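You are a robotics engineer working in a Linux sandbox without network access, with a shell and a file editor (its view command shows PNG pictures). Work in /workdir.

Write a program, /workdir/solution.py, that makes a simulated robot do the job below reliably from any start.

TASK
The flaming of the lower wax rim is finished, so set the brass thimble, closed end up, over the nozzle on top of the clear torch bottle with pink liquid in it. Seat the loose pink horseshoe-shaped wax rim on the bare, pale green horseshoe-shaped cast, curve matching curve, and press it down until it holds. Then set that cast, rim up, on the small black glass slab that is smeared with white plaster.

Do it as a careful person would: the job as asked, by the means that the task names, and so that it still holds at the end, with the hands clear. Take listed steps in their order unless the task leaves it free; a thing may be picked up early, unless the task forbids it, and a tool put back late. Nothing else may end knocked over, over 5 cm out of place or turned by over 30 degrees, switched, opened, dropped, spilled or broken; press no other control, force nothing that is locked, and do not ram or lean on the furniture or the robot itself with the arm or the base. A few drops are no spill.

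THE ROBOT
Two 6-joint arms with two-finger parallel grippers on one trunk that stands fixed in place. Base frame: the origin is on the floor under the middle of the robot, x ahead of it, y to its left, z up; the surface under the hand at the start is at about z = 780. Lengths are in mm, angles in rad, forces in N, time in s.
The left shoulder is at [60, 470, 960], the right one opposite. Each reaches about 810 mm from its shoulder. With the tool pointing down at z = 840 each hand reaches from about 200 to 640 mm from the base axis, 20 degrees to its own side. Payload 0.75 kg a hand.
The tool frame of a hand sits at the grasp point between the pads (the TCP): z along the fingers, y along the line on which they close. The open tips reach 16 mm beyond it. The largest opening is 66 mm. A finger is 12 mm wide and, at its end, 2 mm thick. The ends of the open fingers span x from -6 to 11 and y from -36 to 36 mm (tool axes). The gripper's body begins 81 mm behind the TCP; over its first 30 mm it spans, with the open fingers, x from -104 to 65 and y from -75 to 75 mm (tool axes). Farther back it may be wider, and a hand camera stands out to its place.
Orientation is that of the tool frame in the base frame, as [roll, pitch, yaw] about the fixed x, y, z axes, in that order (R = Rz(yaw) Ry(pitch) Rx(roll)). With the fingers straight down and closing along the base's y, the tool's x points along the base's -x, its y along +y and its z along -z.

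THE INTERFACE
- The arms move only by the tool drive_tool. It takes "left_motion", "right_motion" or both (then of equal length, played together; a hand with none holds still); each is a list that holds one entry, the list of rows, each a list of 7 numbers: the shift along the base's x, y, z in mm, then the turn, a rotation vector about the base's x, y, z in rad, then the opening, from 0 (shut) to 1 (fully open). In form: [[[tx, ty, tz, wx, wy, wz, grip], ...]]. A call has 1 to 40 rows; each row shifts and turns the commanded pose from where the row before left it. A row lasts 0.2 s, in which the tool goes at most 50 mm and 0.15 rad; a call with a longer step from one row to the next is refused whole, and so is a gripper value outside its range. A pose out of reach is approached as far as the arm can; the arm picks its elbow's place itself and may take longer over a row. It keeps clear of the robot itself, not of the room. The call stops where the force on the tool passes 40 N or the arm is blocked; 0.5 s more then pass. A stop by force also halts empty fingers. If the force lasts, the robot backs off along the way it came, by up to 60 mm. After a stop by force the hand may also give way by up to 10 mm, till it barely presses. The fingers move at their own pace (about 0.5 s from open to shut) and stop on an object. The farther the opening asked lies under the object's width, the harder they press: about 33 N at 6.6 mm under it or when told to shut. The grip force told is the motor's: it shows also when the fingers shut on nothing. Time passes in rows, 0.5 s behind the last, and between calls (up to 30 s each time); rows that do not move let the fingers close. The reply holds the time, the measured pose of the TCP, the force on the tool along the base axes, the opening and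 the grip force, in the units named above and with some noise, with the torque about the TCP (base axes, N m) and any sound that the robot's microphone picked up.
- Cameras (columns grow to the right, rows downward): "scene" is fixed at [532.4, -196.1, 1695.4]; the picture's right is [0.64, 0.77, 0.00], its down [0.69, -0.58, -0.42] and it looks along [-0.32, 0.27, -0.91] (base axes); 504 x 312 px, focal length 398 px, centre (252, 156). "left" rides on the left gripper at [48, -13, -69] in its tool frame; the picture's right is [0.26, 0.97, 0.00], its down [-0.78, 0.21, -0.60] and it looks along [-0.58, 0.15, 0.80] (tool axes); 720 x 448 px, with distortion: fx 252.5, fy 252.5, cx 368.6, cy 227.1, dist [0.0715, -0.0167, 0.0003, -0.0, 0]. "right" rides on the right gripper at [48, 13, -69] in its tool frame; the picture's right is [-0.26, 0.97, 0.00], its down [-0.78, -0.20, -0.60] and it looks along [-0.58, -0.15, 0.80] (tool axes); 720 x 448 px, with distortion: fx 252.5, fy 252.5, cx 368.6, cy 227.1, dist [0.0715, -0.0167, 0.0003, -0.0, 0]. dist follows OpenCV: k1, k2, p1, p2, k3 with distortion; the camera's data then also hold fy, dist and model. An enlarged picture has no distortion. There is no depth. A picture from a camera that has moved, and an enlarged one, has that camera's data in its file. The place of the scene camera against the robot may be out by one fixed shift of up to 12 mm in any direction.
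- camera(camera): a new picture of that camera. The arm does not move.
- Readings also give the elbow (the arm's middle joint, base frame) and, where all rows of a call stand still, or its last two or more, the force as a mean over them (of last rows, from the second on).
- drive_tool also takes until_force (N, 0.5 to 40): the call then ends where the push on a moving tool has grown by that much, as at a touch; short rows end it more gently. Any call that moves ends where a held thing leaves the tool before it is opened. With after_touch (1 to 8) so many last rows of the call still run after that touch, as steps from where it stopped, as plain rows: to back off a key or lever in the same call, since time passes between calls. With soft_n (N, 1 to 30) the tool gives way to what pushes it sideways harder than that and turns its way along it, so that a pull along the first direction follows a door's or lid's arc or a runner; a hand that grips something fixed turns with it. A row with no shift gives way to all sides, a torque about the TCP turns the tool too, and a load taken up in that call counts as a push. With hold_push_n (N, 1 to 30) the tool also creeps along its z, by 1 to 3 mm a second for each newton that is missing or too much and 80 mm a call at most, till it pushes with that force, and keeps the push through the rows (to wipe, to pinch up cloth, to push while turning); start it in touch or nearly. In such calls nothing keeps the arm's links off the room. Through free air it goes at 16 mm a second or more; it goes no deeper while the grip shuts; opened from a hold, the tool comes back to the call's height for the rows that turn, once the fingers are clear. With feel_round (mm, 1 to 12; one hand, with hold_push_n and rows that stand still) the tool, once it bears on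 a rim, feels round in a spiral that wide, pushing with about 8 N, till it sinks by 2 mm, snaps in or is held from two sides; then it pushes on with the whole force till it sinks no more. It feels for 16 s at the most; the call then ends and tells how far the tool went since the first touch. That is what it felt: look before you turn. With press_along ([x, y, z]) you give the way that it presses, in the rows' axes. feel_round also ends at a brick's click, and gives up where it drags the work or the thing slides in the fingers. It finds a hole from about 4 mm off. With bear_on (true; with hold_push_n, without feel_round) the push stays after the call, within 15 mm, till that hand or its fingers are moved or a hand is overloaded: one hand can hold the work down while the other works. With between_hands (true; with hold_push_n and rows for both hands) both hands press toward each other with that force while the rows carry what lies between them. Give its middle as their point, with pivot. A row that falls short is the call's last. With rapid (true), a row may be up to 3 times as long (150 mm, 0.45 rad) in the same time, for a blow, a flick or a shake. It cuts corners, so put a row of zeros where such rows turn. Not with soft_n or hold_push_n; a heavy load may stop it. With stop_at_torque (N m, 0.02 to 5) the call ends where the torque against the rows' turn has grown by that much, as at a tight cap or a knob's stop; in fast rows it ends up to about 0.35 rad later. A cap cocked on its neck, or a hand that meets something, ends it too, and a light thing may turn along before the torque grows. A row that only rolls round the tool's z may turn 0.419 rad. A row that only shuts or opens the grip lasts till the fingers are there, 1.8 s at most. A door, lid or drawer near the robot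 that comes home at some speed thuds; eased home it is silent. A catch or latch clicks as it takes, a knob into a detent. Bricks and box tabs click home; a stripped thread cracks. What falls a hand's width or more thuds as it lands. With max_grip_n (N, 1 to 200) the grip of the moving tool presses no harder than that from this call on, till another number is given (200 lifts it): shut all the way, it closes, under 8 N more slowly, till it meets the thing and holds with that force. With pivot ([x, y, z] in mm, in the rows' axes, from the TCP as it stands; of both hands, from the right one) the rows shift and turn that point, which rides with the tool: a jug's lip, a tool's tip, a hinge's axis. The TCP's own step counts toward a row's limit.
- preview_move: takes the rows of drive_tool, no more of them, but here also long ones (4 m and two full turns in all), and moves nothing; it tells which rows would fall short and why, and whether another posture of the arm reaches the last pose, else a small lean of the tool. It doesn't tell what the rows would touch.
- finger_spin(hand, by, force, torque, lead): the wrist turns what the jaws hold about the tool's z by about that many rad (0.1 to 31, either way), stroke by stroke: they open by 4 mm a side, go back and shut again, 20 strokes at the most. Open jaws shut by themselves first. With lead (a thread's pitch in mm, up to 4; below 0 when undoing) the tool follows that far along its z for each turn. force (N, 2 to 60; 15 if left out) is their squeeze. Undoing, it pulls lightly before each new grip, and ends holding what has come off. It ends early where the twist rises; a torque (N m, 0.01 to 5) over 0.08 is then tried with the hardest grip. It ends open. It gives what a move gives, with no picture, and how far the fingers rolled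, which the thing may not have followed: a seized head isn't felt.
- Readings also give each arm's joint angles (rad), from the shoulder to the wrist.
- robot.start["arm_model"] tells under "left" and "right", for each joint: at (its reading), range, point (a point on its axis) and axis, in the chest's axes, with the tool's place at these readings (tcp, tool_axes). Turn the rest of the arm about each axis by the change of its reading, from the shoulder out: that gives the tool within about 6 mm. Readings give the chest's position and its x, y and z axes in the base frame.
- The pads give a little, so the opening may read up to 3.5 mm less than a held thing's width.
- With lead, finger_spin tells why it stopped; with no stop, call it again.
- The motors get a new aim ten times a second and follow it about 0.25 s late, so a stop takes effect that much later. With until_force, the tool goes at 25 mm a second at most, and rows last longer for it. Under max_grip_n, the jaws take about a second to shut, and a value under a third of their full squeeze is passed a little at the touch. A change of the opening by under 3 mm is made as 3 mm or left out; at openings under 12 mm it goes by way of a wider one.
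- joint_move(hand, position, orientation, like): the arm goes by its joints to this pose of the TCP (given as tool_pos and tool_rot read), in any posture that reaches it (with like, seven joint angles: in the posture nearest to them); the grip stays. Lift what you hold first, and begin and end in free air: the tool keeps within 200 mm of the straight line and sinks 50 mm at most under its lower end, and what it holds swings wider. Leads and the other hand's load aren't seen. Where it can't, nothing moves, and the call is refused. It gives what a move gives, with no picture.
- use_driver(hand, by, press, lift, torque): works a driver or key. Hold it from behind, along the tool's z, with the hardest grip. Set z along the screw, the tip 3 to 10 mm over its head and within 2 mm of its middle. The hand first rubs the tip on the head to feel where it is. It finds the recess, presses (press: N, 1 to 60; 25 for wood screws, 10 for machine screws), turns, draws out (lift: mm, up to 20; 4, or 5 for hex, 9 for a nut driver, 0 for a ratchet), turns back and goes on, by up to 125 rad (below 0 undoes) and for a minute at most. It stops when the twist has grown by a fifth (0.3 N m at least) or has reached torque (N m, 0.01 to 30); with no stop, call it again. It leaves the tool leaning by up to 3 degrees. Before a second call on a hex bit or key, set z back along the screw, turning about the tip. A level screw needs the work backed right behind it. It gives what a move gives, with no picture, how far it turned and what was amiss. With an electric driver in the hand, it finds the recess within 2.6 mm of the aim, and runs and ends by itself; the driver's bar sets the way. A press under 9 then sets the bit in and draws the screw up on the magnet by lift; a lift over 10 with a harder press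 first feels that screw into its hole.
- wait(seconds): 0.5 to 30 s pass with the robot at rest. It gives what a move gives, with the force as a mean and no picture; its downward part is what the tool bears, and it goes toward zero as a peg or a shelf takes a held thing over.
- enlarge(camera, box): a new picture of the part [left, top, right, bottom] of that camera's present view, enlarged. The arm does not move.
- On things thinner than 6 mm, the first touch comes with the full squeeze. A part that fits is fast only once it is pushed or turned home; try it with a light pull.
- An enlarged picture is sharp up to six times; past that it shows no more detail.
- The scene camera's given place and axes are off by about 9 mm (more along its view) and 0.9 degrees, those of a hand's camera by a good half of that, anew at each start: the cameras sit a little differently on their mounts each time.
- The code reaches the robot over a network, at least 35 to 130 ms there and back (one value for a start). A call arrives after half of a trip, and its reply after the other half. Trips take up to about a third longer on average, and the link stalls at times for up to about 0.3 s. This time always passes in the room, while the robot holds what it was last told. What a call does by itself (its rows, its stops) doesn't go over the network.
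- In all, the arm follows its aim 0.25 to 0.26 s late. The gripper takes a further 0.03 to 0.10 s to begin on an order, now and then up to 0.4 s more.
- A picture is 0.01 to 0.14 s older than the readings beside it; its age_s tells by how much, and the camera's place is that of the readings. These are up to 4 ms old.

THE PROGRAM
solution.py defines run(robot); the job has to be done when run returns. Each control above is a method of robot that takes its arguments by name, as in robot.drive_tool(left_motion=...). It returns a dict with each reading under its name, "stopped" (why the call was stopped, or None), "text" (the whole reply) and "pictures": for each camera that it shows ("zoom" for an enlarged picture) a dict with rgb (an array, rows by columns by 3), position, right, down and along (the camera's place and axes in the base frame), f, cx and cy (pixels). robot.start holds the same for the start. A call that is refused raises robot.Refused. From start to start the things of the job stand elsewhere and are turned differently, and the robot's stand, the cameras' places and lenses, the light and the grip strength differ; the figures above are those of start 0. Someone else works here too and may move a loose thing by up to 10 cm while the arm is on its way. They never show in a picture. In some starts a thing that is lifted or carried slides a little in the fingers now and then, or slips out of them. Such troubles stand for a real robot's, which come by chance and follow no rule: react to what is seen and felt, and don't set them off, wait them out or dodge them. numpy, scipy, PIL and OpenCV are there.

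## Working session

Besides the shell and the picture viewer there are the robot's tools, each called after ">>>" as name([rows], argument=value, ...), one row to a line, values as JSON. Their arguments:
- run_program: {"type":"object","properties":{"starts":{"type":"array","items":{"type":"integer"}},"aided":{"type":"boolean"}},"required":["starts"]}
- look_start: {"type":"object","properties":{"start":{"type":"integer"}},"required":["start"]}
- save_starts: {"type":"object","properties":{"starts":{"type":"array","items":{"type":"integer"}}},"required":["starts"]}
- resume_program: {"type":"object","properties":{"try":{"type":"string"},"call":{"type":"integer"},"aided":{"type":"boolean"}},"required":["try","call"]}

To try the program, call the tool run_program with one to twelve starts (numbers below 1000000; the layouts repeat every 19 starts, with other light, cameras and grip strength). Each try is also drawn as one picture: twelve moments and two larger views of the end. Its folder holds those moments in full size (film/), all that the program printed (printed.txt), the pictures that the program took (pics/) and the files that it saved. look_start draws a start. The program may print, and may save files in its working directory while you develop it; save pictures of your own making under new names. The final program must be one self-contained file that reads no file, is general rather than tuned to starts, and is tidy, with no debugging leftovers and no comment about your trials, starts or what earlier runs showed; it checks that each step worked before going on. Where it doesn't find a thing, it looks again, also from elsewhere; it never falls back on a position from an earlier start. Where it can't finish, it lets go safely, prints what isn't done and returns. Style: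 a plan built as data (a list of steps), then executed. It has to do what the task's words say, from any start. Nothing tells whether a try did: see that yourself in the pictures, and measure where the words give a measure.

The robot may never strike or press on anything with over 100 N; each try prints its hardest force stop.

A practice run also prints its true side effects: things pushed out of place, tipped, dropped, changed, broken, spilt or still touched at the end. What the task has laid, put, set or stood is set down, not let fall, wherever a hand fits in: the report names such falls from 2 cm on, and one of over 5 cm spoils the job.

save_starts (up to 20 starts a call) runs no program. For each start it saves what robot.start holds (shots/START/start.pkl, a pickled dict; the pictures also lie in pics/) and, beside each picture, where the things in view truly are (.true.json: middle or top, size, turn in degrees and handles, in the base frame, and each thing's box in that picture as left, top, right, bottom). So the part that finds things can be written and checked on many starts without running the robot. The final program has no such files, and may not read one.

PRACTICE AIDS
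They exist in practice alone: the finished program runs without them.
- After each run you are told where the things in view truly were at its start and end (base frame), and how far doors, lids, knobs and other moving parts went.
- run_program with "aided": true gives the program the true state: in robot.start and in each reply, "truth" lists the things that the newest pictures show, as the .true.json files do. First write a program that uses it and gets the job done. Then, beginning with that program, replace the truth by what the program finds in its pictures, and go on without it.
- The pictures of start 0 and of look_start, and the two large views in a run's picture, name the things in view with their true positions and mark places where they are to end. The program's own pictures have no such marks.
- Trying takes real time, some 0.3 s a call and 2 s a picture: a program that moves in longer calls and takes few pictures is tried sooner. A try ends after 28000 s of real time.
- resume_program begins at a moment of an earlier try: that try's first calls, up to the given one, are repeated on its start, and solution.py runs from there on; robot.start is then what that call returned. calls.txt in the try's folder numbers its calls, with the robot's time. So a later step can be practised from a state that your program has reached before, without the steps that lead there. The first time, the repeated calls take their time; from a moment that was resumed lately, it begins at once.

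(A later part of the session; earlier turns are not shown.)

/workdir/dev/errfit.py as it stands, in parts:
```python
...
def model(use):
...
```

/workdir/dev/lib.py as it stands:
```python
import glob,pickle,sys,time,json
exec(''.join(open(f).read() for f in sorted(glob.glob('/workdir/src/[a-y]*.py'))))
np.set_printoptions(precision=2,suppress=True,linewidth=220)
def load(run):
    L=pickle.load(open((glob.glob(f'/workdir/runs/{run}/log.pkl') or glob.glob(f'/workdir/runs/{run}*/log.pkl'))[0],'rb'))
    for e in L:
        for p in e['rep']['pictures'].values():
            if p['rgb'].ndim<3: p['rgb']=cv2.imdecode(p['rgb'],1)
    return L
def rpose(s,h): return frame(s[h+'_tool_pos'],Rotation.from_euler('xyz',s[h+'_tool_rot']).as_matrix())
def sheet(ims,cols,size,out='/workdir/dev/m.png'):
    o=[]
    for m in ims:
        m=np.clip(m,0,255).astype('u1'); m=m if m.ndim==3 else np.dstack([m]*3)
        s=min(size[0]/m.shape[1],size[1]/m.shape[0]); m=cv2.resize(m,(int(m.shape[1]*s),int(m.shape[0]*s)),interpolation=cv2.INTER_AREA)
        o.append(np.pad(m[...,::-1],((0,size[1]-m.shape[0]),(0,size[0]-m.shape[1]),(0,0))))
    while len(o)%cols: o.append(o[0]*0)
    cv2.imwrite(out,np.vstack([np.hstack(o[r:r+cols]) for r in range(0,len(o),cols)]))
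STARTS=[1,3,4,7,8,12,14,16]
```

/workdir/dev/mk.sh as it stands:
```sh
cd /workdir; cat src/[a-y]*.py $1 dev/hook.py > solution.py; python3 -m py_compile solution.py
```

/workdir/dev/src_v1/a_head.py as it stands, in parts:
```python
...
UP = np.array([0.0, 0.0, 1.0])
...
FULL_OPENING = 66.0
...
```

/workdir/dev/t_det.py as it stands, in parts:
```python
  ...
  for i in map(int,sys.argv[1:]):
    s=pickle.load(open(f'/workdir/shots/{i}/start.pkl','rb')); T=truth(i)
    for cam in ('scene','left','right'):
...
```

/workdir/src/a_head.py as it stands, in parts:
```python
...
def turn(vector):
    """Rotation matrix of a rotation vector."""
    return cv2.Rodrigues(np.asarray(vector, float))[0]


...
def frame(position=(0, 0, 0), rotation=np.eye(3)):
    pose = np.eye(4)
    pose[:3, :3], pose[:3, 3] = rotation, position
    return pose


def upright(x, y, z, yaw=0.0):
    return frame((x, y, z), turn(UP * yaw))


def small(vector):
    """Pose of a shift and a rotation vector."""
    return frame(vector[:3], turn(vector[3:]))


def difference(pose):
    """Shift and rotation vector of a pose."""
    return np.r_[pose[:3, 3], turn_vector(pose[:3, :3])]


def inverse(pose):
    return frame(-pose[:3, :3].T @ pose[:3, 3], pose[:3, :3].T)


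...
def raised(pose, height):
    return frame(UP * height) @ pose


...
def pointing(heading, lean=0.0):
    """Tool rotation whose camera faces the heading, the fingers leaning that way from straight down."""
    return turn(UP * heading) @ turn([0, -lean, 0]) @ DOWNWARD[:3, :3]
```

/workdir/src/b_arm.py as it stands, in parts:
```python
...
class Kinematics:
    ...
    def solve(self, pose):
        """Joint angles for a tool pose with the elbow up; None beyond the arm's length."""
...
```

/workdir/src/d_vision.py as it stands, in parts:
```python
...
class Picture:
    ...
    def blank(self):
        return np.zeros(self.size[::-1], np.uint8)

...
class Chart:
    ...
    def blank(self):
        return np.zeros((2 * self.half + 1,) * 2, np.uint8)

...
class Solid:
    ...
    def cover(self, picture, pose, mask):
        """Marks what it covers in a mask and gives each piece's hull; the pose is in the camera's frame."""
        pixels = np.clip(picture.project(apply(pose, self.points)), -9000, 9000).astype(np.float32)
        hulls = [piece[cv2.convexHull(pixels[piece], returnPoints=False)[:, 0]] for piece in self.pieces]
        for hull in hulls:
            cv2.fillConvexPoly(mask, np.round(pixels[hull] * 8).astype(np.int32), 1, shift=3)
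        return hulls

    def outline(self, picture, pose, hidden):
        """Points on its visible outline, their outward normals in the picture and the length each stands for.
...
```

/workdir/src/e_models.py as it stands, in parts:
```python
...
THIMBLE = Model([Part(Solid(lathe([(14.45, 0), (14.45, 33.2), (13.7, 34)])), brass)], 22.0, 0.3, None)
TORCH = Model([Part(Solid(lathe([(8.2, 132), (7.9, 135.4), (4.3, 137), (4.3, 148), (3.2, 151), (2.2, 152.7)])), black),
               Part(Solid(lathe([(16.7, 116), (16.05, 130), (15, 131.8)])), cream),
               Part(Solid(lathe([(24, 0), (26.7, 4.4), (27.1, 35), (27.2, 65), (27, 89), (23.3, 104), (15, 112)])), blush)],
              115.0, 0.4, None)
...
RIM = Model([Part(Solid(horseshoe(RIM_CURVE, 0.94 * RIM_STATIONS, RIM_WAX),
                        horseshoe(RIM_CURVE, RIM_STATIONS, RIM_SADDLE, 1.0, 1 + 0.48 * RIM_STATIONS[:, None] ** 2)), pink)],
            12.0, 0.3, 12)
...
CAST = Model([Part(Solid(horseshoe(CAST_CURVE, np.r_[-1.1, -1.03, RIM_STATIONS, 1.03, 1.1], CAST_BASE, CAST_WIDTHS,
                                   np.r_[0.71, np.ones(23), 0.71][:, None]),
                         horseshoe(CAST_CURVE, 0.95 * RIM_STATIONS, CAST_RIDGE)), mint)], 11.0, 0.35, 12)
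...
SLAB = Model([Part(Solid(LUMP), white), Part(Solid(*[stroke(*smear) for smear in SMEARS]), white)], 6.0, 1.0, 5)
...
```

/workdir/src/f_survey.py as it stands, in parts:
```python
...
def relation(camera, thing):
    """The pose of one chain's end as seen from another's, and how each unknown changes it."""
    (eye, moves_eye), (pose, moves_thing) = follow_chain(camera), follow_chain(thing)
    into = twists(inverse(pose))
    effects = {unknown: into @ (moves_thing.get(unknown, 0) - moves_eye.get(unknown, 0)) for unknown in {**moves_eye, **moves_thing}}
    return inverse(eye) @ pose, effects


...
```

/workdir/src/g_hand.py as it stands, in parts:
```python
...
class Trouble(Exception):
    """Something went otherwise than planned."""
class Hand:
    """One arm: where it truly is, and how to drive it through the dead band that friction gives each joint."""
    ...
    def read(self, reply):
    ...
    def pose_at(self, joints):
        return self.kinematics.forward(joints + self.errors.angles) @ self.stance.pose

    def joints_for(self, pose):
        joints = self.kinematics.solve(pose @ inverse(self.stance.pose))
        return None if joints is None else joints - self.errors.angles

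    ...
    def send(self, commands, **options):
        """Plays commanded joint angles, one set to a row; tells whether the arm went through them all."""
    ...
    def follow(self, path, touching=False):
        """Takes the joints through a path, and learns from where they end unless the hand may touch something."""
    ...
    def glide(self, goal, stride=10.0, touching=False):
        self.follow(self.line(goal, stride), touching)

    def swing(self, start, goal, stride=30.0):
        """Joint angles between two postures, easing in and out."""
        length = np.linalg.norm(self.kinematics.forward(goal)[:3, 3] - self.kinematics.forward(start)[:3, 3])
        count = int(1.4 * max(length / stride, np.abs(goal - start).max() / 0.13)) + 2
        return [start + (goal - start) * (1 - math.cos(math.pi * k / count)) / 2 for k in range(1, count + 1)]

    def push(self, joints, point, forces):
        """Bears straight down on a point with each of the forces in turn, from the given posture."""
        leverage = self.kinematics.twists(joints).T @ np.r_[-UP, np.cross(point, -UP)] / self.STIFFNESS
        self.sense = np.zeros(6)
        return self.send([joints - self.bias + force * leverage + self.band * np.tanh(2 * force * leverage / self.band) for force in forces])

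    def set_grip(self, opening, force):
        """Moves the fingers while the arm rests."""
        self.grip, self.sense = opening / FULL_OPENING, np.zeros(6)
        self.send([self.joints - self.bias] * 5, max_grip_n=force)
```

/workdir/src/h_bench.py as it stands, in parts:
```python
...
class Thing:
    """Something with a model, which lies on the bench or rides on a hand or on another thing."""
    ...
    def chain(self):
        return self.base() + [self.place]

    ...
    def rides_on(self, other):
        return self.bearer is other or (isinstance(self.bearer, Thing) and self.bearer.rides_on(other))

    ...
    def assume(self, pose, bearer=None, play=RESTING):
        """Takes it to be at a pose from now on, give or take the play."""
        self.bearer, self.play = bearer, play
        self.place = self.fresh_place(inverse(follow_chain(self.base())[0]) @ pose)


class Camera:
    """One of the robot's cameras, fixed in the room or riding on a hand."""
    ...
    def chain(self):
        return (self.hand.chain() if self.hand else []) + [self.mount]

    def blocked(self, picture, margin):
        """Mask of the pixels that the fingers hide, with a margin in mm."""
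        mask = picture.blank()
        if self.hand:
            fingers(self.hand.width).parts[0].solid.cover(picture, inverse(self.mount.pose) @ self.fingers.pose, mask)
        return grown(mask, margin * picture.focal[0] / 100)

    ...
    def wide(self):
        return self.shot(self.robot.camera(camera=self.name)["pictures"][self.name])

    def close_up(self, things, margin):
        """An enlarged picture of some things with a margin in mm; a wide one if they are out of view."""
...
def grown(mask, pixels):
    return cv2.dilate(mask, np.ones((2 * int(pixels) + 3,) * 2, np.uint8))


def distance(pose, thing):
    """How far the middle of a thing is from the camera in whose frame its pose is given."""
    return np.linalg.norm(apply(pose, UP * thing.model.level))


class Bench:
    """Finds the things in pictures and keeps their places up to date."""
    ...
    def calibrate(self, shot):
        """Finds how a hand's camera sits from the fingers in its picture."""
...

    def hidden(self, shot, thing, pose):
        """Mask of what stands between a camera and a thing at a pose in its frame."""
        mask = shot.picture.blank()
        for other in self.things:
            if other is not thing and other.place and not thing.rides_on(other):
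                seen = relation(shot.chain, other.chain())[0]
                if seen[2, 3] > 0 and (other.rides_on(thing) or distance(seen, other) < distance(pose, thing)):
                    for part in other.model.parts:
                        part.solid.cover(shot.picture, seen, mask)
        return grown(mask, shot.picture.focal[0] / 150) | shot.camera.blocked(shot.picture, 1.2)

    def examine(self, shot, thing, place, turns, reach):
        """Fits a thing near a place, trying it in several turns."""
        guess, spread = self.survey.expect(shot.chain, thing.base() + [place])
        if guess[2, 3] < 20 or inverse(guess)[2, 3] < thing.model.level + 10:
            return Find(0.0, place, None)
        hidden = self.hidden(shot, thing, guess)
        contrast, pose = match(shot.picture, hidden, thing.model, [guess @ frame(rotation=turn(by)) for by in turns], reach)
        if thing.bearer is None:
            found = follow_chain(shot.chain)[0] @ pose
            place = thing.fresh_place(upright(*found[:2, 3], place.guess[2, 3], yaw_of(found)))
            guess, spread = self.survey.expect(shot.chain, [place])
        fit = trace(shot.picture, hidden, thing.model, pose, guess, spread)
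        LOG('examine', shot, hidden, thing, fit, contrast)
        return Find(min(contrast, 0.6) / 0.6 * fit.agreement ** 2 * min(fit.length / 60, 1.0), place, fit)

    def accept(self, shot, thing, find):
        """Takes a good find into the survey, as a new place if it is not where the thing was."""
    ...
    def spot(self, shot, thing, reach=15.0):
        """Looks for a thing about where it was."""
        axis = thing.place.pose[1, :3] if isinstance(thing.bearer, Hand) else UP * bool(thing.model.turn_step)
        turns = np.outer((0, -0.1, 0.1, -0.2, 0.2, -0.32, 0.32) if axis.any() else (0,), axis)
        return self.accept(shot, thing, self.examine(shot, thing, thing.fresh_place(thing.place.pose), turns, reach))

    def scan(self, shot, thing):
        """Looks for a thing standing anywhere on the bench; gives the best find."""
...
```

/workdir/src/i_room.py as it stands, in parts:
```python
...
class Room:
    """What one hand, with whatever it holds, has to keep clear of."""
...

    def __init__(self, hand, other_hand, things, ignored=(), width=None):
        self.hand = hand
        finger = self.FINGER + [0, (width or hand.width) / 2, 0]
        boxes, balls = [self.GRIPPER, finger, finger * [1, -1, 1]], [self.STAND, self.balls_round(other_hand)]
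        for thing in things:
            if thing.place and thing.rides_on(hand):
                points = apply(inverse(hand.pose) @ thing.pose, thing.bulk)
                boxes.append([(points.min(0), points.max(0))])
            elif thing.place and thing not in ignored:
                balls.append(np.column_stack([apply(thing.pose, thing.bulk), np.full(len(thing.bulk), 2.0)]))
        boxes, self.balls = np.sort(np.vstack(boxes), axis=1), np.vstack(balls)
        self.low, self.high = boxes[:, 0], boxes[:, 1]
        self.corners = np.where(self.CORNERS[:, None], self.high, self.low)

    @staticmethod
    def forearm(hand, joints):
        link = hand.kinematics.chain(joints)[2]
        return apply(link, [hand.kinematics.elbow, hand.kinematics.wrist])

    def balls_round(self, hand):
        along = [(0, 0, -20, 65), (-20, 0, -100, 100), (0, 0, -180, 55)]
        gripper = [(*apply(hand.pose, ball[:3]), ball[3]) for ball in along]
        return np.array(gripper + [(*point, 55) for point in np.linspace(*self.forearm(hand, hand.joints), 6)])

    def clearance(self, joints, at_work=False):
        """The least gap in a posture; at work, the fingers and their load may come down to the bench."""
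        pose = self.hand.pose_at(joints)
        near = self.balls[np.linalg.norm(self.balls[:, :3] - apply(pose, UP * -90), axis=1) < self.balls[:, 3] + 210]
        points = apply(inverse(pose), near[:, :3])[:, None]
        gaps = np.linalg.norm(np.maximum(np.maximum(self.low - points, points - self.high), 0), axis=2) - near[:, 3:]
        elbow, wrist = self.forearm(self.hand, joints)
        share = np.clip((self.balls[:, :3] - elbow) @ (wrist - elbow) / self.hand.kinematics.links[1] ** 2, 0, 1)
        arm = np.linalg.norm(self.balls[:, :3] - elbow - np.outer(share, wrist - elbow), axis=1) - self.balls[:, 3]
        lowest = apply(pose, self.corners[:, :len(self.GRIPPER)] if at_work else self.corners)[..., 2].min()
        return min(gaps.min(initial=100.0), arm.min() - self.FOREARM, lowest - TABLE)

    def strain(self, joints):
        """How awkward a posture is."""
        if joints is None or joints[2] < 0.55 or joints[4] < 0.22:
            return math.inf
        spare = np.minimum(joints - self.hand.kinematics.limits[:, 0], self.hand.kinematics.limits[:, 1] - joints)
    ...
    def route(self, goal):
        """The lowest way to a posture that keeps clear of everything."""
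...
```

```bash
cd /workdir && python3 - <<'EOF'
import re
p='src/h_bench.py'; s=open(p).read()
old=s[s.index('    def hidden(self, shot, thing, pose):'):s.index('    def examine(')]
new='''    @staticmethod
    def hidden(camera, picture, thing, poses):
        """Mask of what stands between a camera and a thing, from the things' poses in its frame."""
        mask = picture.blank()
        for other, pose in poses.items():
            in_front = other.rides_on(thing) or (pose[2, 3] > 0 and distance(pose, other) < distance(poses[thing], thing))
            if in_front and not thing.rides_on(other):
                for part in other.model.parts:
                    part.solid.cover(picture, pose, mask)
        return grown(mask, picture.focal[0] / 150) | camera.blocked(picture, 1.2)

    def in_view(self, camera, tool, thing):
        """The length of a thing's outline that a hand's camera would see from a tool pose."""
        eyes = [inverse(pose @ camera.mount.pose) for pose in (tool, camera.hand.pose)]
        poses = {other: eyes[other.rides_on(camera.hand)] @ other.pose for other in self.things if other.place}
        mask = self.hidden(camera, camera.lens, thing, poses)
        return sum(part.solid.outline(camera.lens, poses[thing], mask)[2].sum() for part in thing.model.parts)

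'''
s=s.replace(old,new)
s=s.replace('''        hidden = self.hidden(shot, thing, guess)
''','''        poses = {other: relation(shot.chain, other.chain())[0] for other in self.things if other.place}
        hidden = self.hidden(shot.camera, shot.picture, thing, {**poses, thing: guess})
''')
s=s.replace("return self.bearer is other or (isinstance(self.bearer, Thing) and self.bearer.rides_on(other))","return self.bearer is other or isinstance(self.bearer, Thing) and self.bearer.rides_on(other)")
open(p,'w').write(s)

p='src/i_room.py'; s=open(p).read()
s=s.replace('''    def __init__(self, hand, other_hand, things, ignored=(), width=None):
        self.hand = hand
        finger = self.FINGER + [0, (width or hand.width) / 2, 0]
        boxes, balls = [self.GRIPPER, finger, finger * [1, -1, 1]], [self.STAND, self.balls_round(other_hand)]
''','''    def __init__(self, hand, things, ignored=(), other_hands=()):
        self.hand = hand
        finger = self.FINGER + [0, hand.width / 2, 0]
        boxes, balls = [self.GRIPPER, finger, finger * [1, -1, 1]], [self.STAND, *map(self.balls_round, other_hands)]
''')
open(p,'w').write(s)
EOF
cat > src/j_worker.py <<'EOF'


# ------------------------------------------------------------------ handling the things

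# Where the fingers take a thing, the headings they may take it from, the lean they like best,
# and the opening and the force with which they then hold it.
Grip = namedtuple("Grip", "point headings lean width force")

# A thing goes onto a target, in one of the seats given in the target's frame. It comes down through the
# heights in turn, is pressed with the forces in turn, and may end so many mm from its seat.
Step = namedtuple("Step", "words thing target grip seats heights forces tolerance")

ALL_ROUND = np.radians(np.arange(0, 360, 15))
LEANS = (-0.3, -0.15, 0.0, 0.15, 0.3, 0.45, 0.6, 0.75)
PINCH = np.array([1.0, 0.0, 11.0])
SIDESTEPS = [np.zeros(3)] + [turn(UP * angle) @ [radius, 0, 0] for radius in (30, 60) for angle in ALL_ROUND[::3]]


def backed(pose, length):
    return pose @ frame(UP * -length)


class Worker:
    """Sees and moves the things."""

    def __init__(self, robot, models):
        self.hands = [Hand(robot, side) for side in ("left", "right")]
        self.cameras = {hand: Camera(robot, hand.side, hand) for hand in self.hands}
        self.cameras[None] = Camera(robot, "scene")
        self.things = {name: Thing(name, model) for name, model in models.items()}
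        self.bench, self.parked = Bench(list(self.things.values())), set()
        shots = [camera.shot(robot.start["pictures"][camera.name]) for camera in self.cameras.values()]
        for shot in shots[:2]:
            self.bench.calibrate(shot)
        for thing in self.things.values():
            self.search(shots, thing)

    def search(self, shots, thing):
        """Takes the best find in some pictures, then adds what the others show of the thing."""
        finds = sorted(((self.bench.scan(shot, thing), shot) for shot in shots), key=lambda pair: -pair[0].merit)
        if not self.bench.accept(finds[0][1], thing, finds[0][0]):
            return False
        for _, shot in finds[1:]:
            self.bench.spot(shot, thing, 45.0)
        return True

    def locate(self, thing):
        thing.bearer, thing.place, thing.play = None, None, RESTING
        if not self.search([camera.wide() for camera in self.cameras.values()], thing):
            raise Trouble(f"the {thing.name} is nowhere to be seen")

    def look(self, hand, *things):
        """Fits anew those of the things that a hand's camera should see."""
        camera = self.cameras[hand]
        things = [thing for thing in things if self.bench.in_view(camera, hand.pose, thing) > 45]
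        shot = things and camera.close_up(things, 16.0)
        for thing in things:
            if not self.bench.spot(shot, thing):
                thing.place = None
                raise Trouble(f"the {thing.name} is not where it was")

    def room(self, hand, *ignored):
        return Room(hand, self.bench.things, ignored)

    def travel(self, hand, pose):
        others = [other for other in self.hands if other is not hand]
        hand.follow(Room(hand, self.bench.things, (), others).route(hand.joints_for(pose)))
        self.parked.discard(hand)

    def park(self, hand):
        if hand not in self.parked:
            side = 1 if hand.side == "left" else -1
            self.travel(hand, frame((230, 330 * side, 1050), pointing(-0.6 * side)))
            self.parked.add(hand)

    def come_to_view(self, hand, pose, thing):
        """Goes to a pose, or so far beside it that the camera sees the thing well."""
        room, camera = self.room(hand), self.cameras[hand]
        costs = [(room.cost(frame(step) @ pose), step) for step in SIDESTEPS]
        views = [(self.bench.in_view(camera, frame(step) @ pose, thing), cost, step) for cost, step in costs if cost < math.inf]
        if not views:
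            raise Trouble(f"the {hand.side} hand cannot get near the {thing.name}")
        most = max(seen for seen, _, _ in views) + 1.0
        seen, _, step = max(views, key=lambda view: min(view[0] / most, 0.85) - 0.05 * view[1] - 0.003 * np.linalg.norm(view[2]))
        LOG("view", thing.name, step, seen, most)
        for other in self.hands:
            if other is not hand:
                self.park(other)
        self.travel(hand, frame(step) @ pose)

    def align(self, hand, goal, things, tolerance):
        """Glides to a goal that is worked out anew after each look at the things."""
        for _ in range(4):
            hand.glide(goal())
            self.look(hand, *things)
            miss = difference(inverse(goal()) @ hand.pose)
            LOG("align", miss * [1, 1, 1, 57, 57, 57])
            if np.abs(miss * [1, 1, 0.5, 25, 25, 25]).max() < tolerance:
                return

    def best_seat(self, room, step, grasp, bound=math.inf):
        """The cost of the easiest seat for a thing held in a grasp, and that seat."""
        best = (bound, None)
        for seat in step.seats:
            cost = room.cost(self.things[step.target].pose @ seat @ grasp, best[0], step.heights[0])
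            best = (cost, seat) if cost < best[0] else best
        return best

    def best_grasp(self, step):
        """The hand and the tool pose in the thing's frame that suit both ends of a step best."""
        thing, target, best = self.things[step.thing], self.things[step.target], (math.inf, None, None)
        for hand in self.hands:
            fetch, deliver = self.room(hand, thing), self.room(hand, thing, target)
            for lean in LEANS:
                grasps = [frame(step.grip.point, pointing(heading, lean)) @ frame(-PINCH) for heading in step.grip.headings]
                costs = np.array([fetch.cost(thing.pose @ grasp, best[0], 40.0) for grasp in grasps]) + 2 * (lean - step.grip.lean) ** 2
                for k in np.argsort(costs)[:2]:
                    if costs[k] < best[0]:
                        cost, seat = self.best_seat(deliver, step, grasps[k], best[0] - costs[k])
                        best = best if seat is None else (costs[k] + cost, hand, grasps[k])
        LOG("grasp", best[0], best[1] and best[1].side, best[1] and (thing.pose @ best[2])[:3, 2] * 57)
        if best[1] is None:
            raise Trouble(f"no hand can take the {thing.name} to the {target.name}")
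        return best[1:]

    def pick(self, hand, thing, grasp, grip):
        self.come_to_view(hand, backed(thing.pose @ grasp, 70.0), thing)
        self.look(hand, thing)
        self.align(hand, lambda: backed(thing.pose @ grasp, 32.0), [thing], 2.5)
        self.align(hand, lambda: thing.pose @ grasp, [thing], 1.5)
        hand.set_grip(0.0, grip.force)
        LOG("width", hand.width, hand.reply[hand.side + "_finger_force"])
        if abs(hand.width - grip.width) > 7:
            raise Trouble(f"the fingers missed the {thing.name}")
        play = difference(inverse(hand.pose) @ thing.pose @ grasp) * [1, 0, 1, 0, 1, 0]
        thing.assume(hand.pose @ small(play) @ inverse(grasp), hand, GRIPPED)
        hand.glide(raised(hand.pose, 25.0))
        self.look(hand, thing)

    def set_down(self, hand, step):
        thing, target = self.things[step.thing], self.things[step.target]
        _, seat = self.best_seat(self.room(hand, target), step, inverse(thing.place.pose))

        def goal(height):
            return raised(target.pose @ seat @ inverse(thing.place.pose), height)

        self.come_to_view(hand, goal(step.heights[0] + 12), target)
        self.look(hand, thing, target)
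        for height in step.heights:
            self.align(hand, lambda: goal(height), [thing, target], 1.5)
        for depth in (0, 3, 6, 9):
            hand.glide(goal(-depth), 3.0, touching=True)
            LOG("touch", depth, (hand.pose - goal(0))[:3, 3], hand.reply[hand.side + "_wrist_force"])
            if hand.pose[2, 3] > goal(-depth)[2, 3] + 2.5:
                break
        self.look(hand, thing, target)
        LOG("rel", difference(inverse(target.pose) @ thing.pose) * [1, 1, 1, 57, 57, 57])
        return seat

    def press(self, hand, thing, forces):
        joints, point, last = hand.joints, thing.pose[:3, 3], 0.0
        for force in forces:
            ok = hand.push(joints, point, [*np.linspace(last, force, 5)[1:], force, force])
            LOG("press", force, ok, (hand.pose - hand.pose_at(joints))[:3, 3], hand.reply[hand.side + "_wrist_force"], hand.width)
            last = force
        hand.push(joints, point, np.linspace(last, 0, 6)[1:])

    def let_go(self, hand, thing, target):
        thing.assume(thing.pose, target, SET_DOWN)
        hand.set_grip(FULL_OPENING, 200)
        hand.glide(backed(hand.pose, 50.0))
        self.look(hand, target, thing)
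        LOG("rel", difference(inverse(target.pose) @ thing.pose) * [1, 1, 1, 57, 57, 57])

    def carry_out(self, step):
        thing, target = self.things[step.thing], self.things[step.target]
        for needed in (thing, target):
            if needed.place is None:
                self.locate(needed)
        if thing.bearer not in self.hands:
            hand, grasp = self.best_grasp(step)
            self.pick(hand, thing, grasp, step.grip)
        hand = thing.bearer
        self.set_down(hand, step)
        if step.forces:
            self.press(hand, thing, step.forces)
            self.look(hand, thing, target)
        self.let_go(hand, thing, target)
EOF
cat > src/k_plan.py <<'EOF'


# ------------------------------------------------------------------ the job

MODELS = {"thimble": THIMBLE, "torch": TORCH, "rim": RIM, "cast": CAST, "slab": SLAB}
RIM_SEAT = frame((0.0, -3.1, 14.5))

PLAN = [
    Step("set the thimble over the torch's nozzle", "thimble", "torch", Grip((0, 0, 17), ALL_ROUND, 0.0, 29.0, 15),
         [upright(0, 0, 132, yaw) for yaw in ALL_ROUND], (36, 18), (), 5.0),
    Step("seat the rim on the cast", "rim", "cast", Grip((0, 0, 15.5), np.radians([90, -90]), 0.2, 51.0, 30),
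         [RIM_SEAT], (22, 10), (6, 12, 18, 24, 30), 2.5),
]


def run(robot):
    worker = Worker(robot, MODELS)
    for step in PLAN:
        for _ in range(3):
            try:
                worker.carry_out(step)
                break
            except Trouble as trouble:
                LOG("TROUBLE", trouble)
                print(trouble)
EOF
bash dev/mk.sh && cat > dev/t0.py <<'EOF'
from lib import *
import lib
def LOG(*a):
    if a[0] in('grasp','view','route','fingers'): print('   ',*[round(float(x),2) if isinstance(x,(float,np.floating)) else x for x in a])
lib.LOG=LOG
class Fake:
    def __init__(s,start): s.start=start
for i in map(int,sys.argv[1:]):
    t0=time.time(); w=Worker(Fake(pickle.load(open(f'/workdir/shots/{i}/start.pkl','rb'))),MODELS)
    print(i,[n for n,t in w.things.items() if not t.place],round(time.time()-t0,1))
    for st in PLAN:
        try: t0=time.time(); w.best_grasp(st); print('      ',round(time.time()-t0,1))
        except Exception as e: print('   ',repr(e))
EOF
export OMP_NUM_THREADS=1; cd dev && python3 t0.py 0 1 3 12
```

```text
    fingers left 0.75 459.27 2.78
    fingers right 0.67 632.72 1.9
0 [] 10.0
    grasp 0.55 right [ 16.39  -3.96 -54.45]
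       0.2
    grasp 0.24 left [  8.53   0.16 -56.36]
       0.0
    fingers left 0.7 632.22 0.85
    fingers right 0.94 427.25 2.22
1 [] 10.0
    grasp 0.98 left [ 26.34 -18.63 -46.99]
       0.3
    grasp 0.27 left [  0.05  -0.03 -57.  ]
       0.0
    fingers left 0.69 622.38 2.22
    fingers right 0.76 589.88 1.78
3 [] 10.1
    grasp 0.69 right [  9.08 -23.1  -51.31]
       0.3
    grasp 0.85 left [ 32.22  -0.11 -47.02]
       0.0
    fingers left 0.71 578.67 1.55
    fingers right 0.77 547.26 1.73
12 [] 10.0
    grasp 0.2 right [ -6.96   4.91 -56.36]
       0.4
    grasp 2.84 left [ 32.23   0.41 -47.01]
       0.0
```

>>> run_program(starts=[0], aided=true)

```text
start 0: the program ran to its end; ended at 58 s after 42 calls; force stops 0; side effects: lower rim broken; lower rim is still touched; torch snuffer is still touched; picture: runs/009_start0/film.png
truly, at the start (base frame, mm): tall snuffing thimble middle [325.0, -228.0, 797.0], turned -35.0 degrees; torch head middle [473.0, -75.0, 916.0], turned 21.0 degrees; lower jaw cast middle [295.0, 145.0, 791.0], turned -15.0 degrees; mixing slab middle [476.0, 79.0, 782.0], turned 144.0 degrees; lower wax rim middle [344.0, 20.0, 790.0], turned -90.0 degrees; alcohol torch middle [473.0, -75.0, 843.0], turned 21.0 degrees; plaster lump middle [434.0, 79.0, 789.0], turned 147.0 degrees; hot rim plate middle [570.0, -134.0, 789.0], turned -87.0 degrees
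truly, at the end (base frame, mm): tall snuffing thimble middle [226.0, -332.0, 1044.0], turned 18.0 degrees; torch head middle [473.0, -75.0, 916.0], turned 21.0 degrees; lower jaw cast middle [295.0, 145.0, 791.0], turned -15.0 degrees; mixing slab middle [476.0, 79.0, 782.0], turned 144.0 degrees; lower wax rim middle [349.0, 19.0, 856.0], turned 90.0 degrees; plaster lump middle [434.0, 79.0, 789.0], turned 147.0 degrees; alcohol torch middle [473.0, -75.0, 843.0], turned 21.0 degrees; hot rim plate middle [570.0, -134.0, 789.0], turned -87.0 degrees; wax stick middle [679.0, 243.0, 785.0], turned -117.0 degrees; blue work cloth middle [739.0, -50.0, 786.0], its own corners [[640.0, 13.0, 783.0], [635.0, -134.0, 786.0], [818.0, -150.0, 781.0], [819.0, 8.0, 785.0]], 95% lying open; wax stick middle [694.0, 239.0, 786.0], turned -120.0 degrees; tooth box lid middle [757.0, 79.0, 793.0], turned to -0.0 degrees (shut 0.0, open 170.0); tooth box middle [757.0, 79.0, 785.0], turned -164.0 degrees; wax scoop middle [732.0, 184.0, 783.0], turned 37.0 degrees; wax spatula middle [684.0, 280.0, 790.0], turned -130.0 degrees; tooth box middle [765.0, 108.0, 785.0], turned -164.0 degrees
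truly, parts that move: curing box door turns from 0 (shut) to 115 (open) degrees: 0 at the start, 0 to 0 on the way, 0 at the end; start button slides from 0 (shut) to 3 (open) mm: -0 at the start, -0 to -0 on the way, -0 at the end; rag wheel turns from 0 (shut) to 360 (open) degrees: 0 at the start, 0 to 0 on the way, 0 at the end; lathe switch turns from 0 (shut) to 44 (open) degrees: -0 at the start, -0 to -0 on the way, -0 at the end; tooth box lid turns from 0 (shut) to 170 (open) degrees: -0 at the start, -0 to -0 on the way, -0 at the end
the fingers missed the thimble
the thimble is not where it was
the thimble is not where it was
the fingers missed the rim
the rim is not where it was
the rim is nowhere to be seen
```

```bash
cd /workdir/runs/009_start0 && ls && cut -c1-230 dev.txt
```

```text
calls.txt
dev.txt
film
film.png
log.pkl
pics
printed.txt
solution.py
v001_thimble.jpg
v002_thimble.jpg
v003_thimble.jpg
v004_torch.jpg
v005_torch.jpg
v006_torch.jpg
v007_rim.jpg
v008_rim.jpg
v009_rim.jpg
v010_cast.jpg
v011_cast.jpg
v012_cast.jpg
v013_slab.jpg
v014_slab.jpg
v015_slab.jpg
v016_thimble.jpg
v017_thimble.jpg
v018_thimble.jpg
v019_thimble.jpg
v020_thimble.jpg
v021_thimble.jpg
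v022_thimble.jpg
v023_thimble.jpg
v024_thimble.jpg
v025_thimble.jpg
v026_thimble.jpg
v027_thimble.jpg
v028_thimble.jpg
v029_rim.jpg
v030_rim.jpg
v031_rim.jpg
v032_rim.jpg
v033_rim.jpg
v034_rim.jpg
v035_rim.jpg
[0] fingers left 0.75 459.28 2.79
[0] fingers right 0.67 632.72 1.90
[0] accept v001 thimble left merit 0.91 con 0.96 ag 0.95 len 278 sur None at [ 345.7 -241.5  797. ] yaw 12.5 tilt 0.0 TRUE [325.0, -228.0, 797.0] -35.0 0
[0] accept v002 thimble scene merit 0.89 con 0.63 ag 0.94 len 183 sur 1.98 at [ 331.2 -230.9  797. ] yaw 11.6 tilt 0.0 TRUE [325.0, -228.0, 797.0] -35.0 0
[0] accept v003 thimble right merit 0.89 con 0.83 ag 0.94 len 194 sur 2.03 at [ 326.8 -229.8  797. ] yaw 7.6 tilt 0.1 TRUE [325.0, -228.0, 797.0] -35.0 0
[0] accept v004 torch scene merit 0.56 con 0.43 ag 0.89 len 1196 sur None at [473.7 -73.8 843. ] yaw 0.4 tilt 0.0 TRUE [473.0, -75.0, 843.0] 21.0 0
[0] accept v005 torch right merit 0.45 con 0.56 ag 0.69 len 899 sur 2.53 at [471.1 -77.2 843. ] yaw 2.4 tilt 0.0 TRUE [473.0, -75.0, 843.0] 21.0 0
[0] reject v006 torch left merit 0.01 con 0.21 ag 0.12 len 520
[0] accept v007 rim right merit 0.74 con 0.94 ag 0.86 len 523 sur None at [344.5  17.4 790.4] yaw -89.7 tilt 0.0 TRUE [344.0, 20.0, 790.0] -90.0 0
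[0] accept v008 rim scene merit 0.54 con 0.67 ag 0.73 len 530 sur 2.83 at [348.4  19.  790.5] yaw -89.4 tilt 0.0 TRUE [344.0, 20.0, 790.0] -90.0 0
[0] accept v009 rim left merit 0.57 con 0.89 ag 0.75 len 540 sur 0.99 at [346.2  20.3 790.5] yaw -89.2 tilt 0.0 TRUE [344.0, 20.0, 790.0] -90.0 0
[0] accept v010 cast left merit 0.74 con 0.63 ag 0.86 len 382 sur None at [293.1 143.7 790.5] yaw -13.5 tilt 0.0 TRUE [295.0, 145.0, 791.0] -15.0 0
[0] accept v011 cast right merit 0.65 con 0.89 ag 0.81 len 619 sur 2.32 at [294.1 143.6 790.5] yaw -13.5 tilt 0.1 TRUE [295.0, 145.0, 791.0] -15.0 0
[0] accept v012 cast scene merit 0.50 con 0.63 ag 0.71 len 505 sur 2.29 at [295.4 142.9 790.5] yaw -13.4 tilt 0.1 TRUE [295.0, 145.0, 791.0] -15.0 0
[0] accept v013 slab left merit 0.90 con 0.75 ag 0.95 len 730 sur None at [479.4  82.3 782.5] yaw 144.9 tilt 0.1 TRUE [476.0, 79.0, 782.0] 144.0 0
[0] accept v014 slab scene merit 0.88 con 0.69 ag 0.94 len 768 sur 2.03 at [478.9  82.1 782.5] yaw 144.9 tilt 0.1 TRUE [476.0, 79.0, 782.0] 144.0 0
[0] reject v015 slab right merit 0.00 con 0.03 ag 0.12 len 283
[0] grasp 0.56 right [ 15.7  -6.2 -54.4]
[0] view thimble [0. 0. 0.] 195.23 223.17
[0] route left 0 9.47 32.63 100.00
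[1] follow left 12 [-352.3 -696.7  875.1   -1.7 -217.6 -915.4] [-0. -0.  0.  0. -0. -0.] [ -0.9  -3.2 -15.1   0.2   6.7  -1.1] [ 1.2 -0.8  5.3]
[1] route right 0 24.63 100.00 49.63
[2] follow right 12 [-116.1  -91.6  823.2 -362.  -754.4  551. ] [-0. -0.  0. -0. -0.  0.] [ 1.5 -8.   2.7 -0.9  0.6 -7.4] [-0.5 -0.   2.1]
[3] accept v016 thimble right merit 1.00 con 1.11 ag 1.00 len 188 sur 1.10 at [ 331.8 -228.8  797. ] yaw 8.7 tilt 0.1 TRUE [325.0, -228.0, 797.0] -35.0 0
[4] follow right 4 [ -29.1   89.3   42.1  -41.2 -126.3   38.8] [ 1. -1.  1.  1.  1.  1.] [ 1.7 -5.4 12.7  1.4 -8.7  3.3] [-2.7 -1.4 -1.1]
[5] accept v017 thimble right merit 1.00 con 1.11 ag 1.00 len 188 sur 0.91 at [ 332.  -228.2  797. ] yaw 9.5 tilt 0.1 TRUE [325.0, -228.0, 797.0] -35.0 0
[5] align [ 2.6 -2.3  0.7  0.   0.2  0.7]
[6] follow right 1 [ -1.8  10.8 -25.   -4.5  13.9 -12.9] [ 1.  1. -1.  1. -1. -1.] [  1.    7.5 -13.9  -3.2   8.1   4.1] [2.5 2.2 0.7]
[7] accept v018 thimble right merit 1.00 con 1.11 ag 1.00 len 190 sur 0.65 at [ 331.8 -228.   797. ] yaw 9.5 tilt 0.1 TRUE [325.0, -228.0, 797.0] -35.0 0
[7] align [-1.9  3.  -0.1  0.1 -0.2  0.3]
[8] follow right 1 [ -0.4 -13.   24.9   2.  -14.7  -3.4] [ 1. -1. -1. -1. -1.  1.] [-0.2 -5.5 10.9 -1.4 -7.3  2.2] [-1.5 -1.7 -0.5]
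[9] accept v019 thimble right merit 1.00 con 1.12 ag 1.00 len 190 sur 0.77 at [ 331.7 -227.7  797. ] yaw 10.0 tilt 0.1 TRUE [325.0, -228.0, 797.0] -35.0 0
[9] align [ 1.1 -2.4  0.3 -0.   0.1  0.4]
[10] follow right 4 [-27.3  88.   -5.5 -37.2 -88.8  17.3] [ 1. -1. -1. -1.  1. -1.] [ -0.9  -2.5  -2.9  10.2  -2.  -10.8] [0.2 1.8 1.1]
[11] accept v020 thimble right merit 1.00 con 1.09 ag 1.00 len 189 sur 0.89 at [ 332.1 -227.3  797. ] yaw 10.1 tilt 0.1 TRUE [325.0, -228.0, 797.0] -35.0 0
[11] align [ 0.4  1.8 -1.  -0.3  0.3  0.1]
[12] follow right 1 [  0.4   4.    5.7 -19.    9.3  15.1] [ 1.  1. -1.  1. -1.  1.] [ 0.4  2.6  2.7 -9.5  6.9  7.4] [-0.4 -2.7 -1. ]
[13] accept v021 thimble right merit 1.00 con 1.09 ag 1.00 len 188 sur 0.86 at [ 332.2 -227.   797. ] yaw 10.3 tilt 0.1 TRUE [325.0, -228.0, 797.0] -35.0 0
[13] align [-0.4 -3.1  1.2  0.7 -0.3  0. ]
[14] follow right 1 [ -0.8  -2.7  -5.    6.4 -13.6  -8. ] [ 1. -1. -1. -1. -1. -1.] [-1.2 -0.9 -1.6 -3.2 -6.3  1. ] [1.6 1.3 0.7]
[15] accept v022 thimble right merit 1.00 con 1.09 ag 1.00 len 191 sur 0.68 at [ 332.  -227.1  797. ] yaw 10.4 tilt 0.1 TRUE [325.0, -228.0, 797.0] -35.0 0
[15] align [-1.5  2.2 -0.5 -0.4 -0.1  0.2]
[16] follow right 1 [ -0.1  -2.2   7.4   6.2   7.4 -12.1] [-1.  1. -1.  1. -1.  1.] [ -1.7  -2.3   3.5   4.3   2.8 -10.2] [-1.  -1.6 -0. ]
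[17] accept v023 thimble right merit 1.00 con 1.09 ag 1.00 len 191 sur 1.07 at [ 332.2 -226.9  797. ] yaw 10.6 tilt 0.1 TRUE [325.0, -228.0, 797.0] -35.0 0
[17] align [ 0.9 -2.4  0.2  0.3  0.2 -0.2]
[18] width 37.90 0.00
[18] TROUBLE the fingers missed the thimble
[18] grasp 0.55 right [ 15.9  -5.7 -54.4]
[18] view thimble [0. 0. 0.] 195.16 222.23
[18] route right 0 2.38 -0.58 45.24
[19] follow right 5 [  63.5 -168.6  -51.2   83.7  211.3  -54.8] [ 0. -0. -0.  0.  0. -0.] [  4.2   5.9 -14.1  -1.3   8.9   8.7] [1.3 3.2 1.5]
[20] reject v024 thimble right merit 0.00 con 0.32 ag 0.07 len 169
[20] TROUBLE the thimble is not where it was
[23] accept v025 thimble left merit 0.30 con 0.53 ag 0.58 len 124 sur None at [ 563.1 -287.6  797. ] yaw -13.0 tilt 0.0 TRUE [308.0, -218.0, 866.0] -35.0 1
[23] reject v026 thimble scene merit 0.00 con 0.00 ag 0.00 len 0
[23] reject v027 thimble right merit 0.03 con 0.36 ag 0.22 len 178
[23] grasp 0.38 right [ 16.1   4.9 -54.5]
[23] view thimble [0. 0. 0.] 196.63 225.74
[23] route right 0 19.38 77.23 44.38
[24] follow right 17 [ -597.5   333.1  -500.9   369.6   -77.2 -1468.6] [-1. -1.  1.  1. -1.  1.] [-3.8  6.8  4.5  9.1 -5.2 -4.7] [-0.8 -0.9 -4.6]
[25] reject v028 thimble right merit 0.03 con 0.33 ag 0.22 len 174
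[25] TROUBLE the thimble is not where it was
[25] grasp 0.24 left [  8.5   0.1 -56.4]
[25] view rim [0. 0. 0.] 495.64 544.63
[25] route right 0 46.73 70.78 100.00
[26] follow right 18 [ 330.5 -930.7  443.6   14.3  766.8   19.3] [-1. -1. -1.  1. -1. -1.] [ -5.5  -5.5 -14.3  -1.3   6.2  -0.1] [ 1.9 -0.4  5.4]
[26] route left 0 33.87 100.00 58.87
[27] follow left 19 [ 387.1 1102.2 -763.1 -149.1 -390.2 1049.6] [-1. -1. -1. -0.  1. -1.] [  5.3   0.5  26.1  -7.3 -18.2   1.1] [-3.3  2.6 -7.6]
[28] accept v029 rim left merit 1.00 con 1.12 ag 1.00 len 406 sur 1.66 at [348.2  24.6 790.6] yaw -89.3 tilt 0.0 TRUE [344.0, 20.0, 790.0] -90.0 0
[29] follow left 4 [-13.2  52.7  22.6   4.4 -80.    5.1] [-1.  1. -1.  1.  1.  1.] [-3.2  0.9  4.7  4.3 -0.  -3.5] [-0.  2. -2.]
[30] accept v030 rim left merit 0.99 con 1.19 ag 1.00 len 409 sur 0.95 at [348.6  24.5 790.5] yaw -89.4 tilt 0.0 TRUE [344.0, 20.0, 790.0] -90.0 0
[30] align [ 0.6  2.6  1.9 -0.2  0.4 -0. ]
[31] follow left 1 [ 7.8  1.3 -9.7 -8.3  3.2 10.2] [-1.  1. -1.  1. -1.  1.] [ 4.5  0.3 -1.4 -4.4  2.1  6.6] [-1.3 -0.9  0.3]
[32] accept v031 rim left merit 0.99 con 1.18 ag 1.00 len 410 sur 0.55 at [348.7  24.6 790.5] yaw -89.4 tilt 0.0 TRUE [344.0, 20.0, 790.0] -90.0 0
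[32] align [ 1.1 -1.  -0.6 -0.1 -0.2 -0. ]
[33] follow left 4 [-14.6  51.5  23.    0.3 -79.9  -2.6] [-1.  1. -1.  1. -1. -1.] [ -2.2  -5.2  12.8   0.7 -12.4   0.7] [ 0.2  1.4 -0.7]
[34] accept v032 rim left merit 0.99 con 1.19 ag 0.99 len 423 sur 0.97 at [348.7  24.5 790.5] yaw -89.3 tilt 0.0 TRUE [344.0, 20.0, 790.0] -90.0 0
[34] align [-0.3  1.7  0.8  0.3 -0.1 -0.1]
[35] follow left 1 [  2.    9.5 -22.1   0.9  18.6  -3.1] [-1.  1. -1.  1. -1.  1.] [-1.   3.4 -7.1  1.9  4.5 -3.4] [ 0.7 -0.7  0.1]
[36] accept v033 rim left merit 0.97 con 1.21 ag 0.99 len 425 sur 0.90 at [348.9  24.5 790.5] yaw -89.3 tilt 0.0 TRUE [344.0, 20.0, 790.0] -90.0 0
[36] align [-0.3 -0.8 -0.  -0.   0.1  0.1]
[37] TEXT  ['heard: crack']
[37] width 42.20 27.30
[37] TROUBLE the fingers missed the rim
[37] grasp 0.24 left [ -0.  -0. -57.]
[37] view rim [0. 0. 0.] 439.43 448.84
[37] route left 0 1.88 -2.00 57.72
[38] follow left 37 [  -50.    -19.4  -204.2   153.9   317.2 -3258.7] [-0. -0. -0.  0.  0. -0.] [ -0.1  28.7 -40.6   1.8  39.5   1. ] [ 0.2 -0.7 -3.6]
[39] reject v034 rim left merit 0.00 con 0.36 ag 0.09 len 335
[39] TROUBLE the rim is not where it was
[42] reject v035 rim scene merit 0.13 con 0.44 ag 0.42 len 508
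[42] TROUBLE the rim is nowhere to be seen
```

View /workdir/runs/009_start0/film.png

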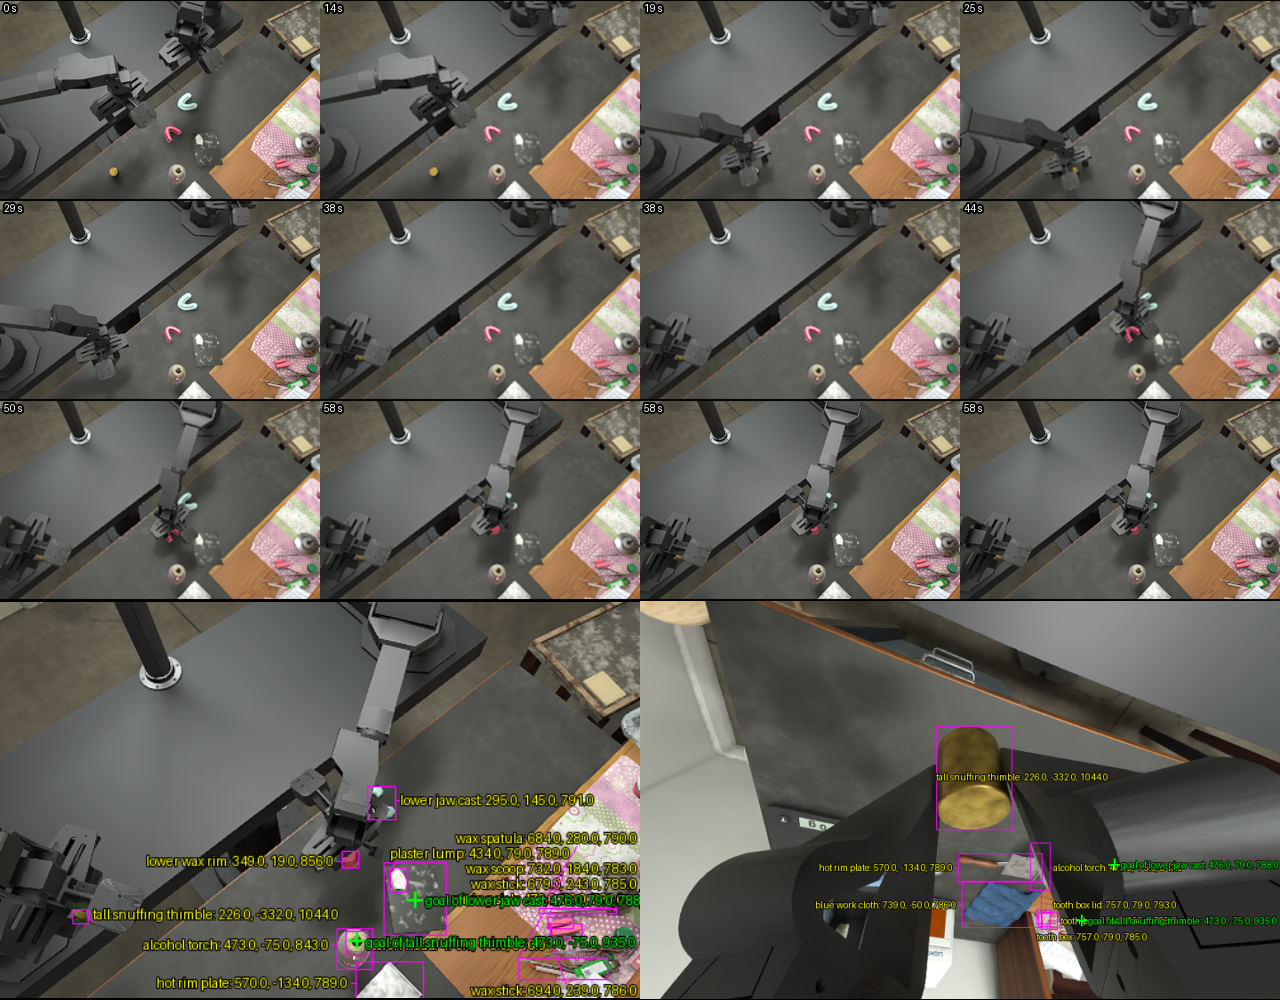

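```bash
cd /workdir && cat > dev/e6.py <<'EOF'
def run(robot):
    H={s:Hand(robot,s) for s in ('left','right')}; rng=np.random.default_rng(1)
    H['right'].follow(H['right'].swing(H['right'].joints,H['right'].kinematics.solve(frame((230,-330,1050),pointing(.6)))))
    h=H['left']; out=[]
    q0=h.kinematics.solve(frame((340,230,900),pointing(-.4,.2)))
    h.send(h.swing(h.joints,q0))
    def rec(tag,c): out.append((tag,h.reply['clock'],c.copy(),h.joints.copy(),np.array(h.reply['left_wrist_force'])))
    rec('go',q0); c=q0
    for k in range(26):
        amp=[.01,.025,.06][k%3]; n=[1,4][k%2]
        new=q0+rng.uniform(-1,1,6)*amp*[.6,1.3,1.3,1,1,1]
        h.send(list(np.linspace(c,new,n+1)[1:])); c=new; rec('move',c)
        if k%2==0 or k<8:
            h.send([c]); rec('rest',c)
        if k<6:
            h.read(robot.wait(seconds=3)); rec('wait',c)
    pickle.dump(out,open('out.pkl','wb'))
EOF
bash dev/mk.sh dev/e6.py; python3 -c "
import pickle
s=pickle.load(open('shots/0/start.pkl','rb')); print(s['arm_model']['left']['range'])"
```

```text
[[-3.05433, 3.05433], [-1.81514, 1.22173], [0.0, 0.0], [0.03491, 3.10669], [-3.05433, 3.05433], [-1.8326, 2.19911], [-3.05433, 3.05433]]
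```

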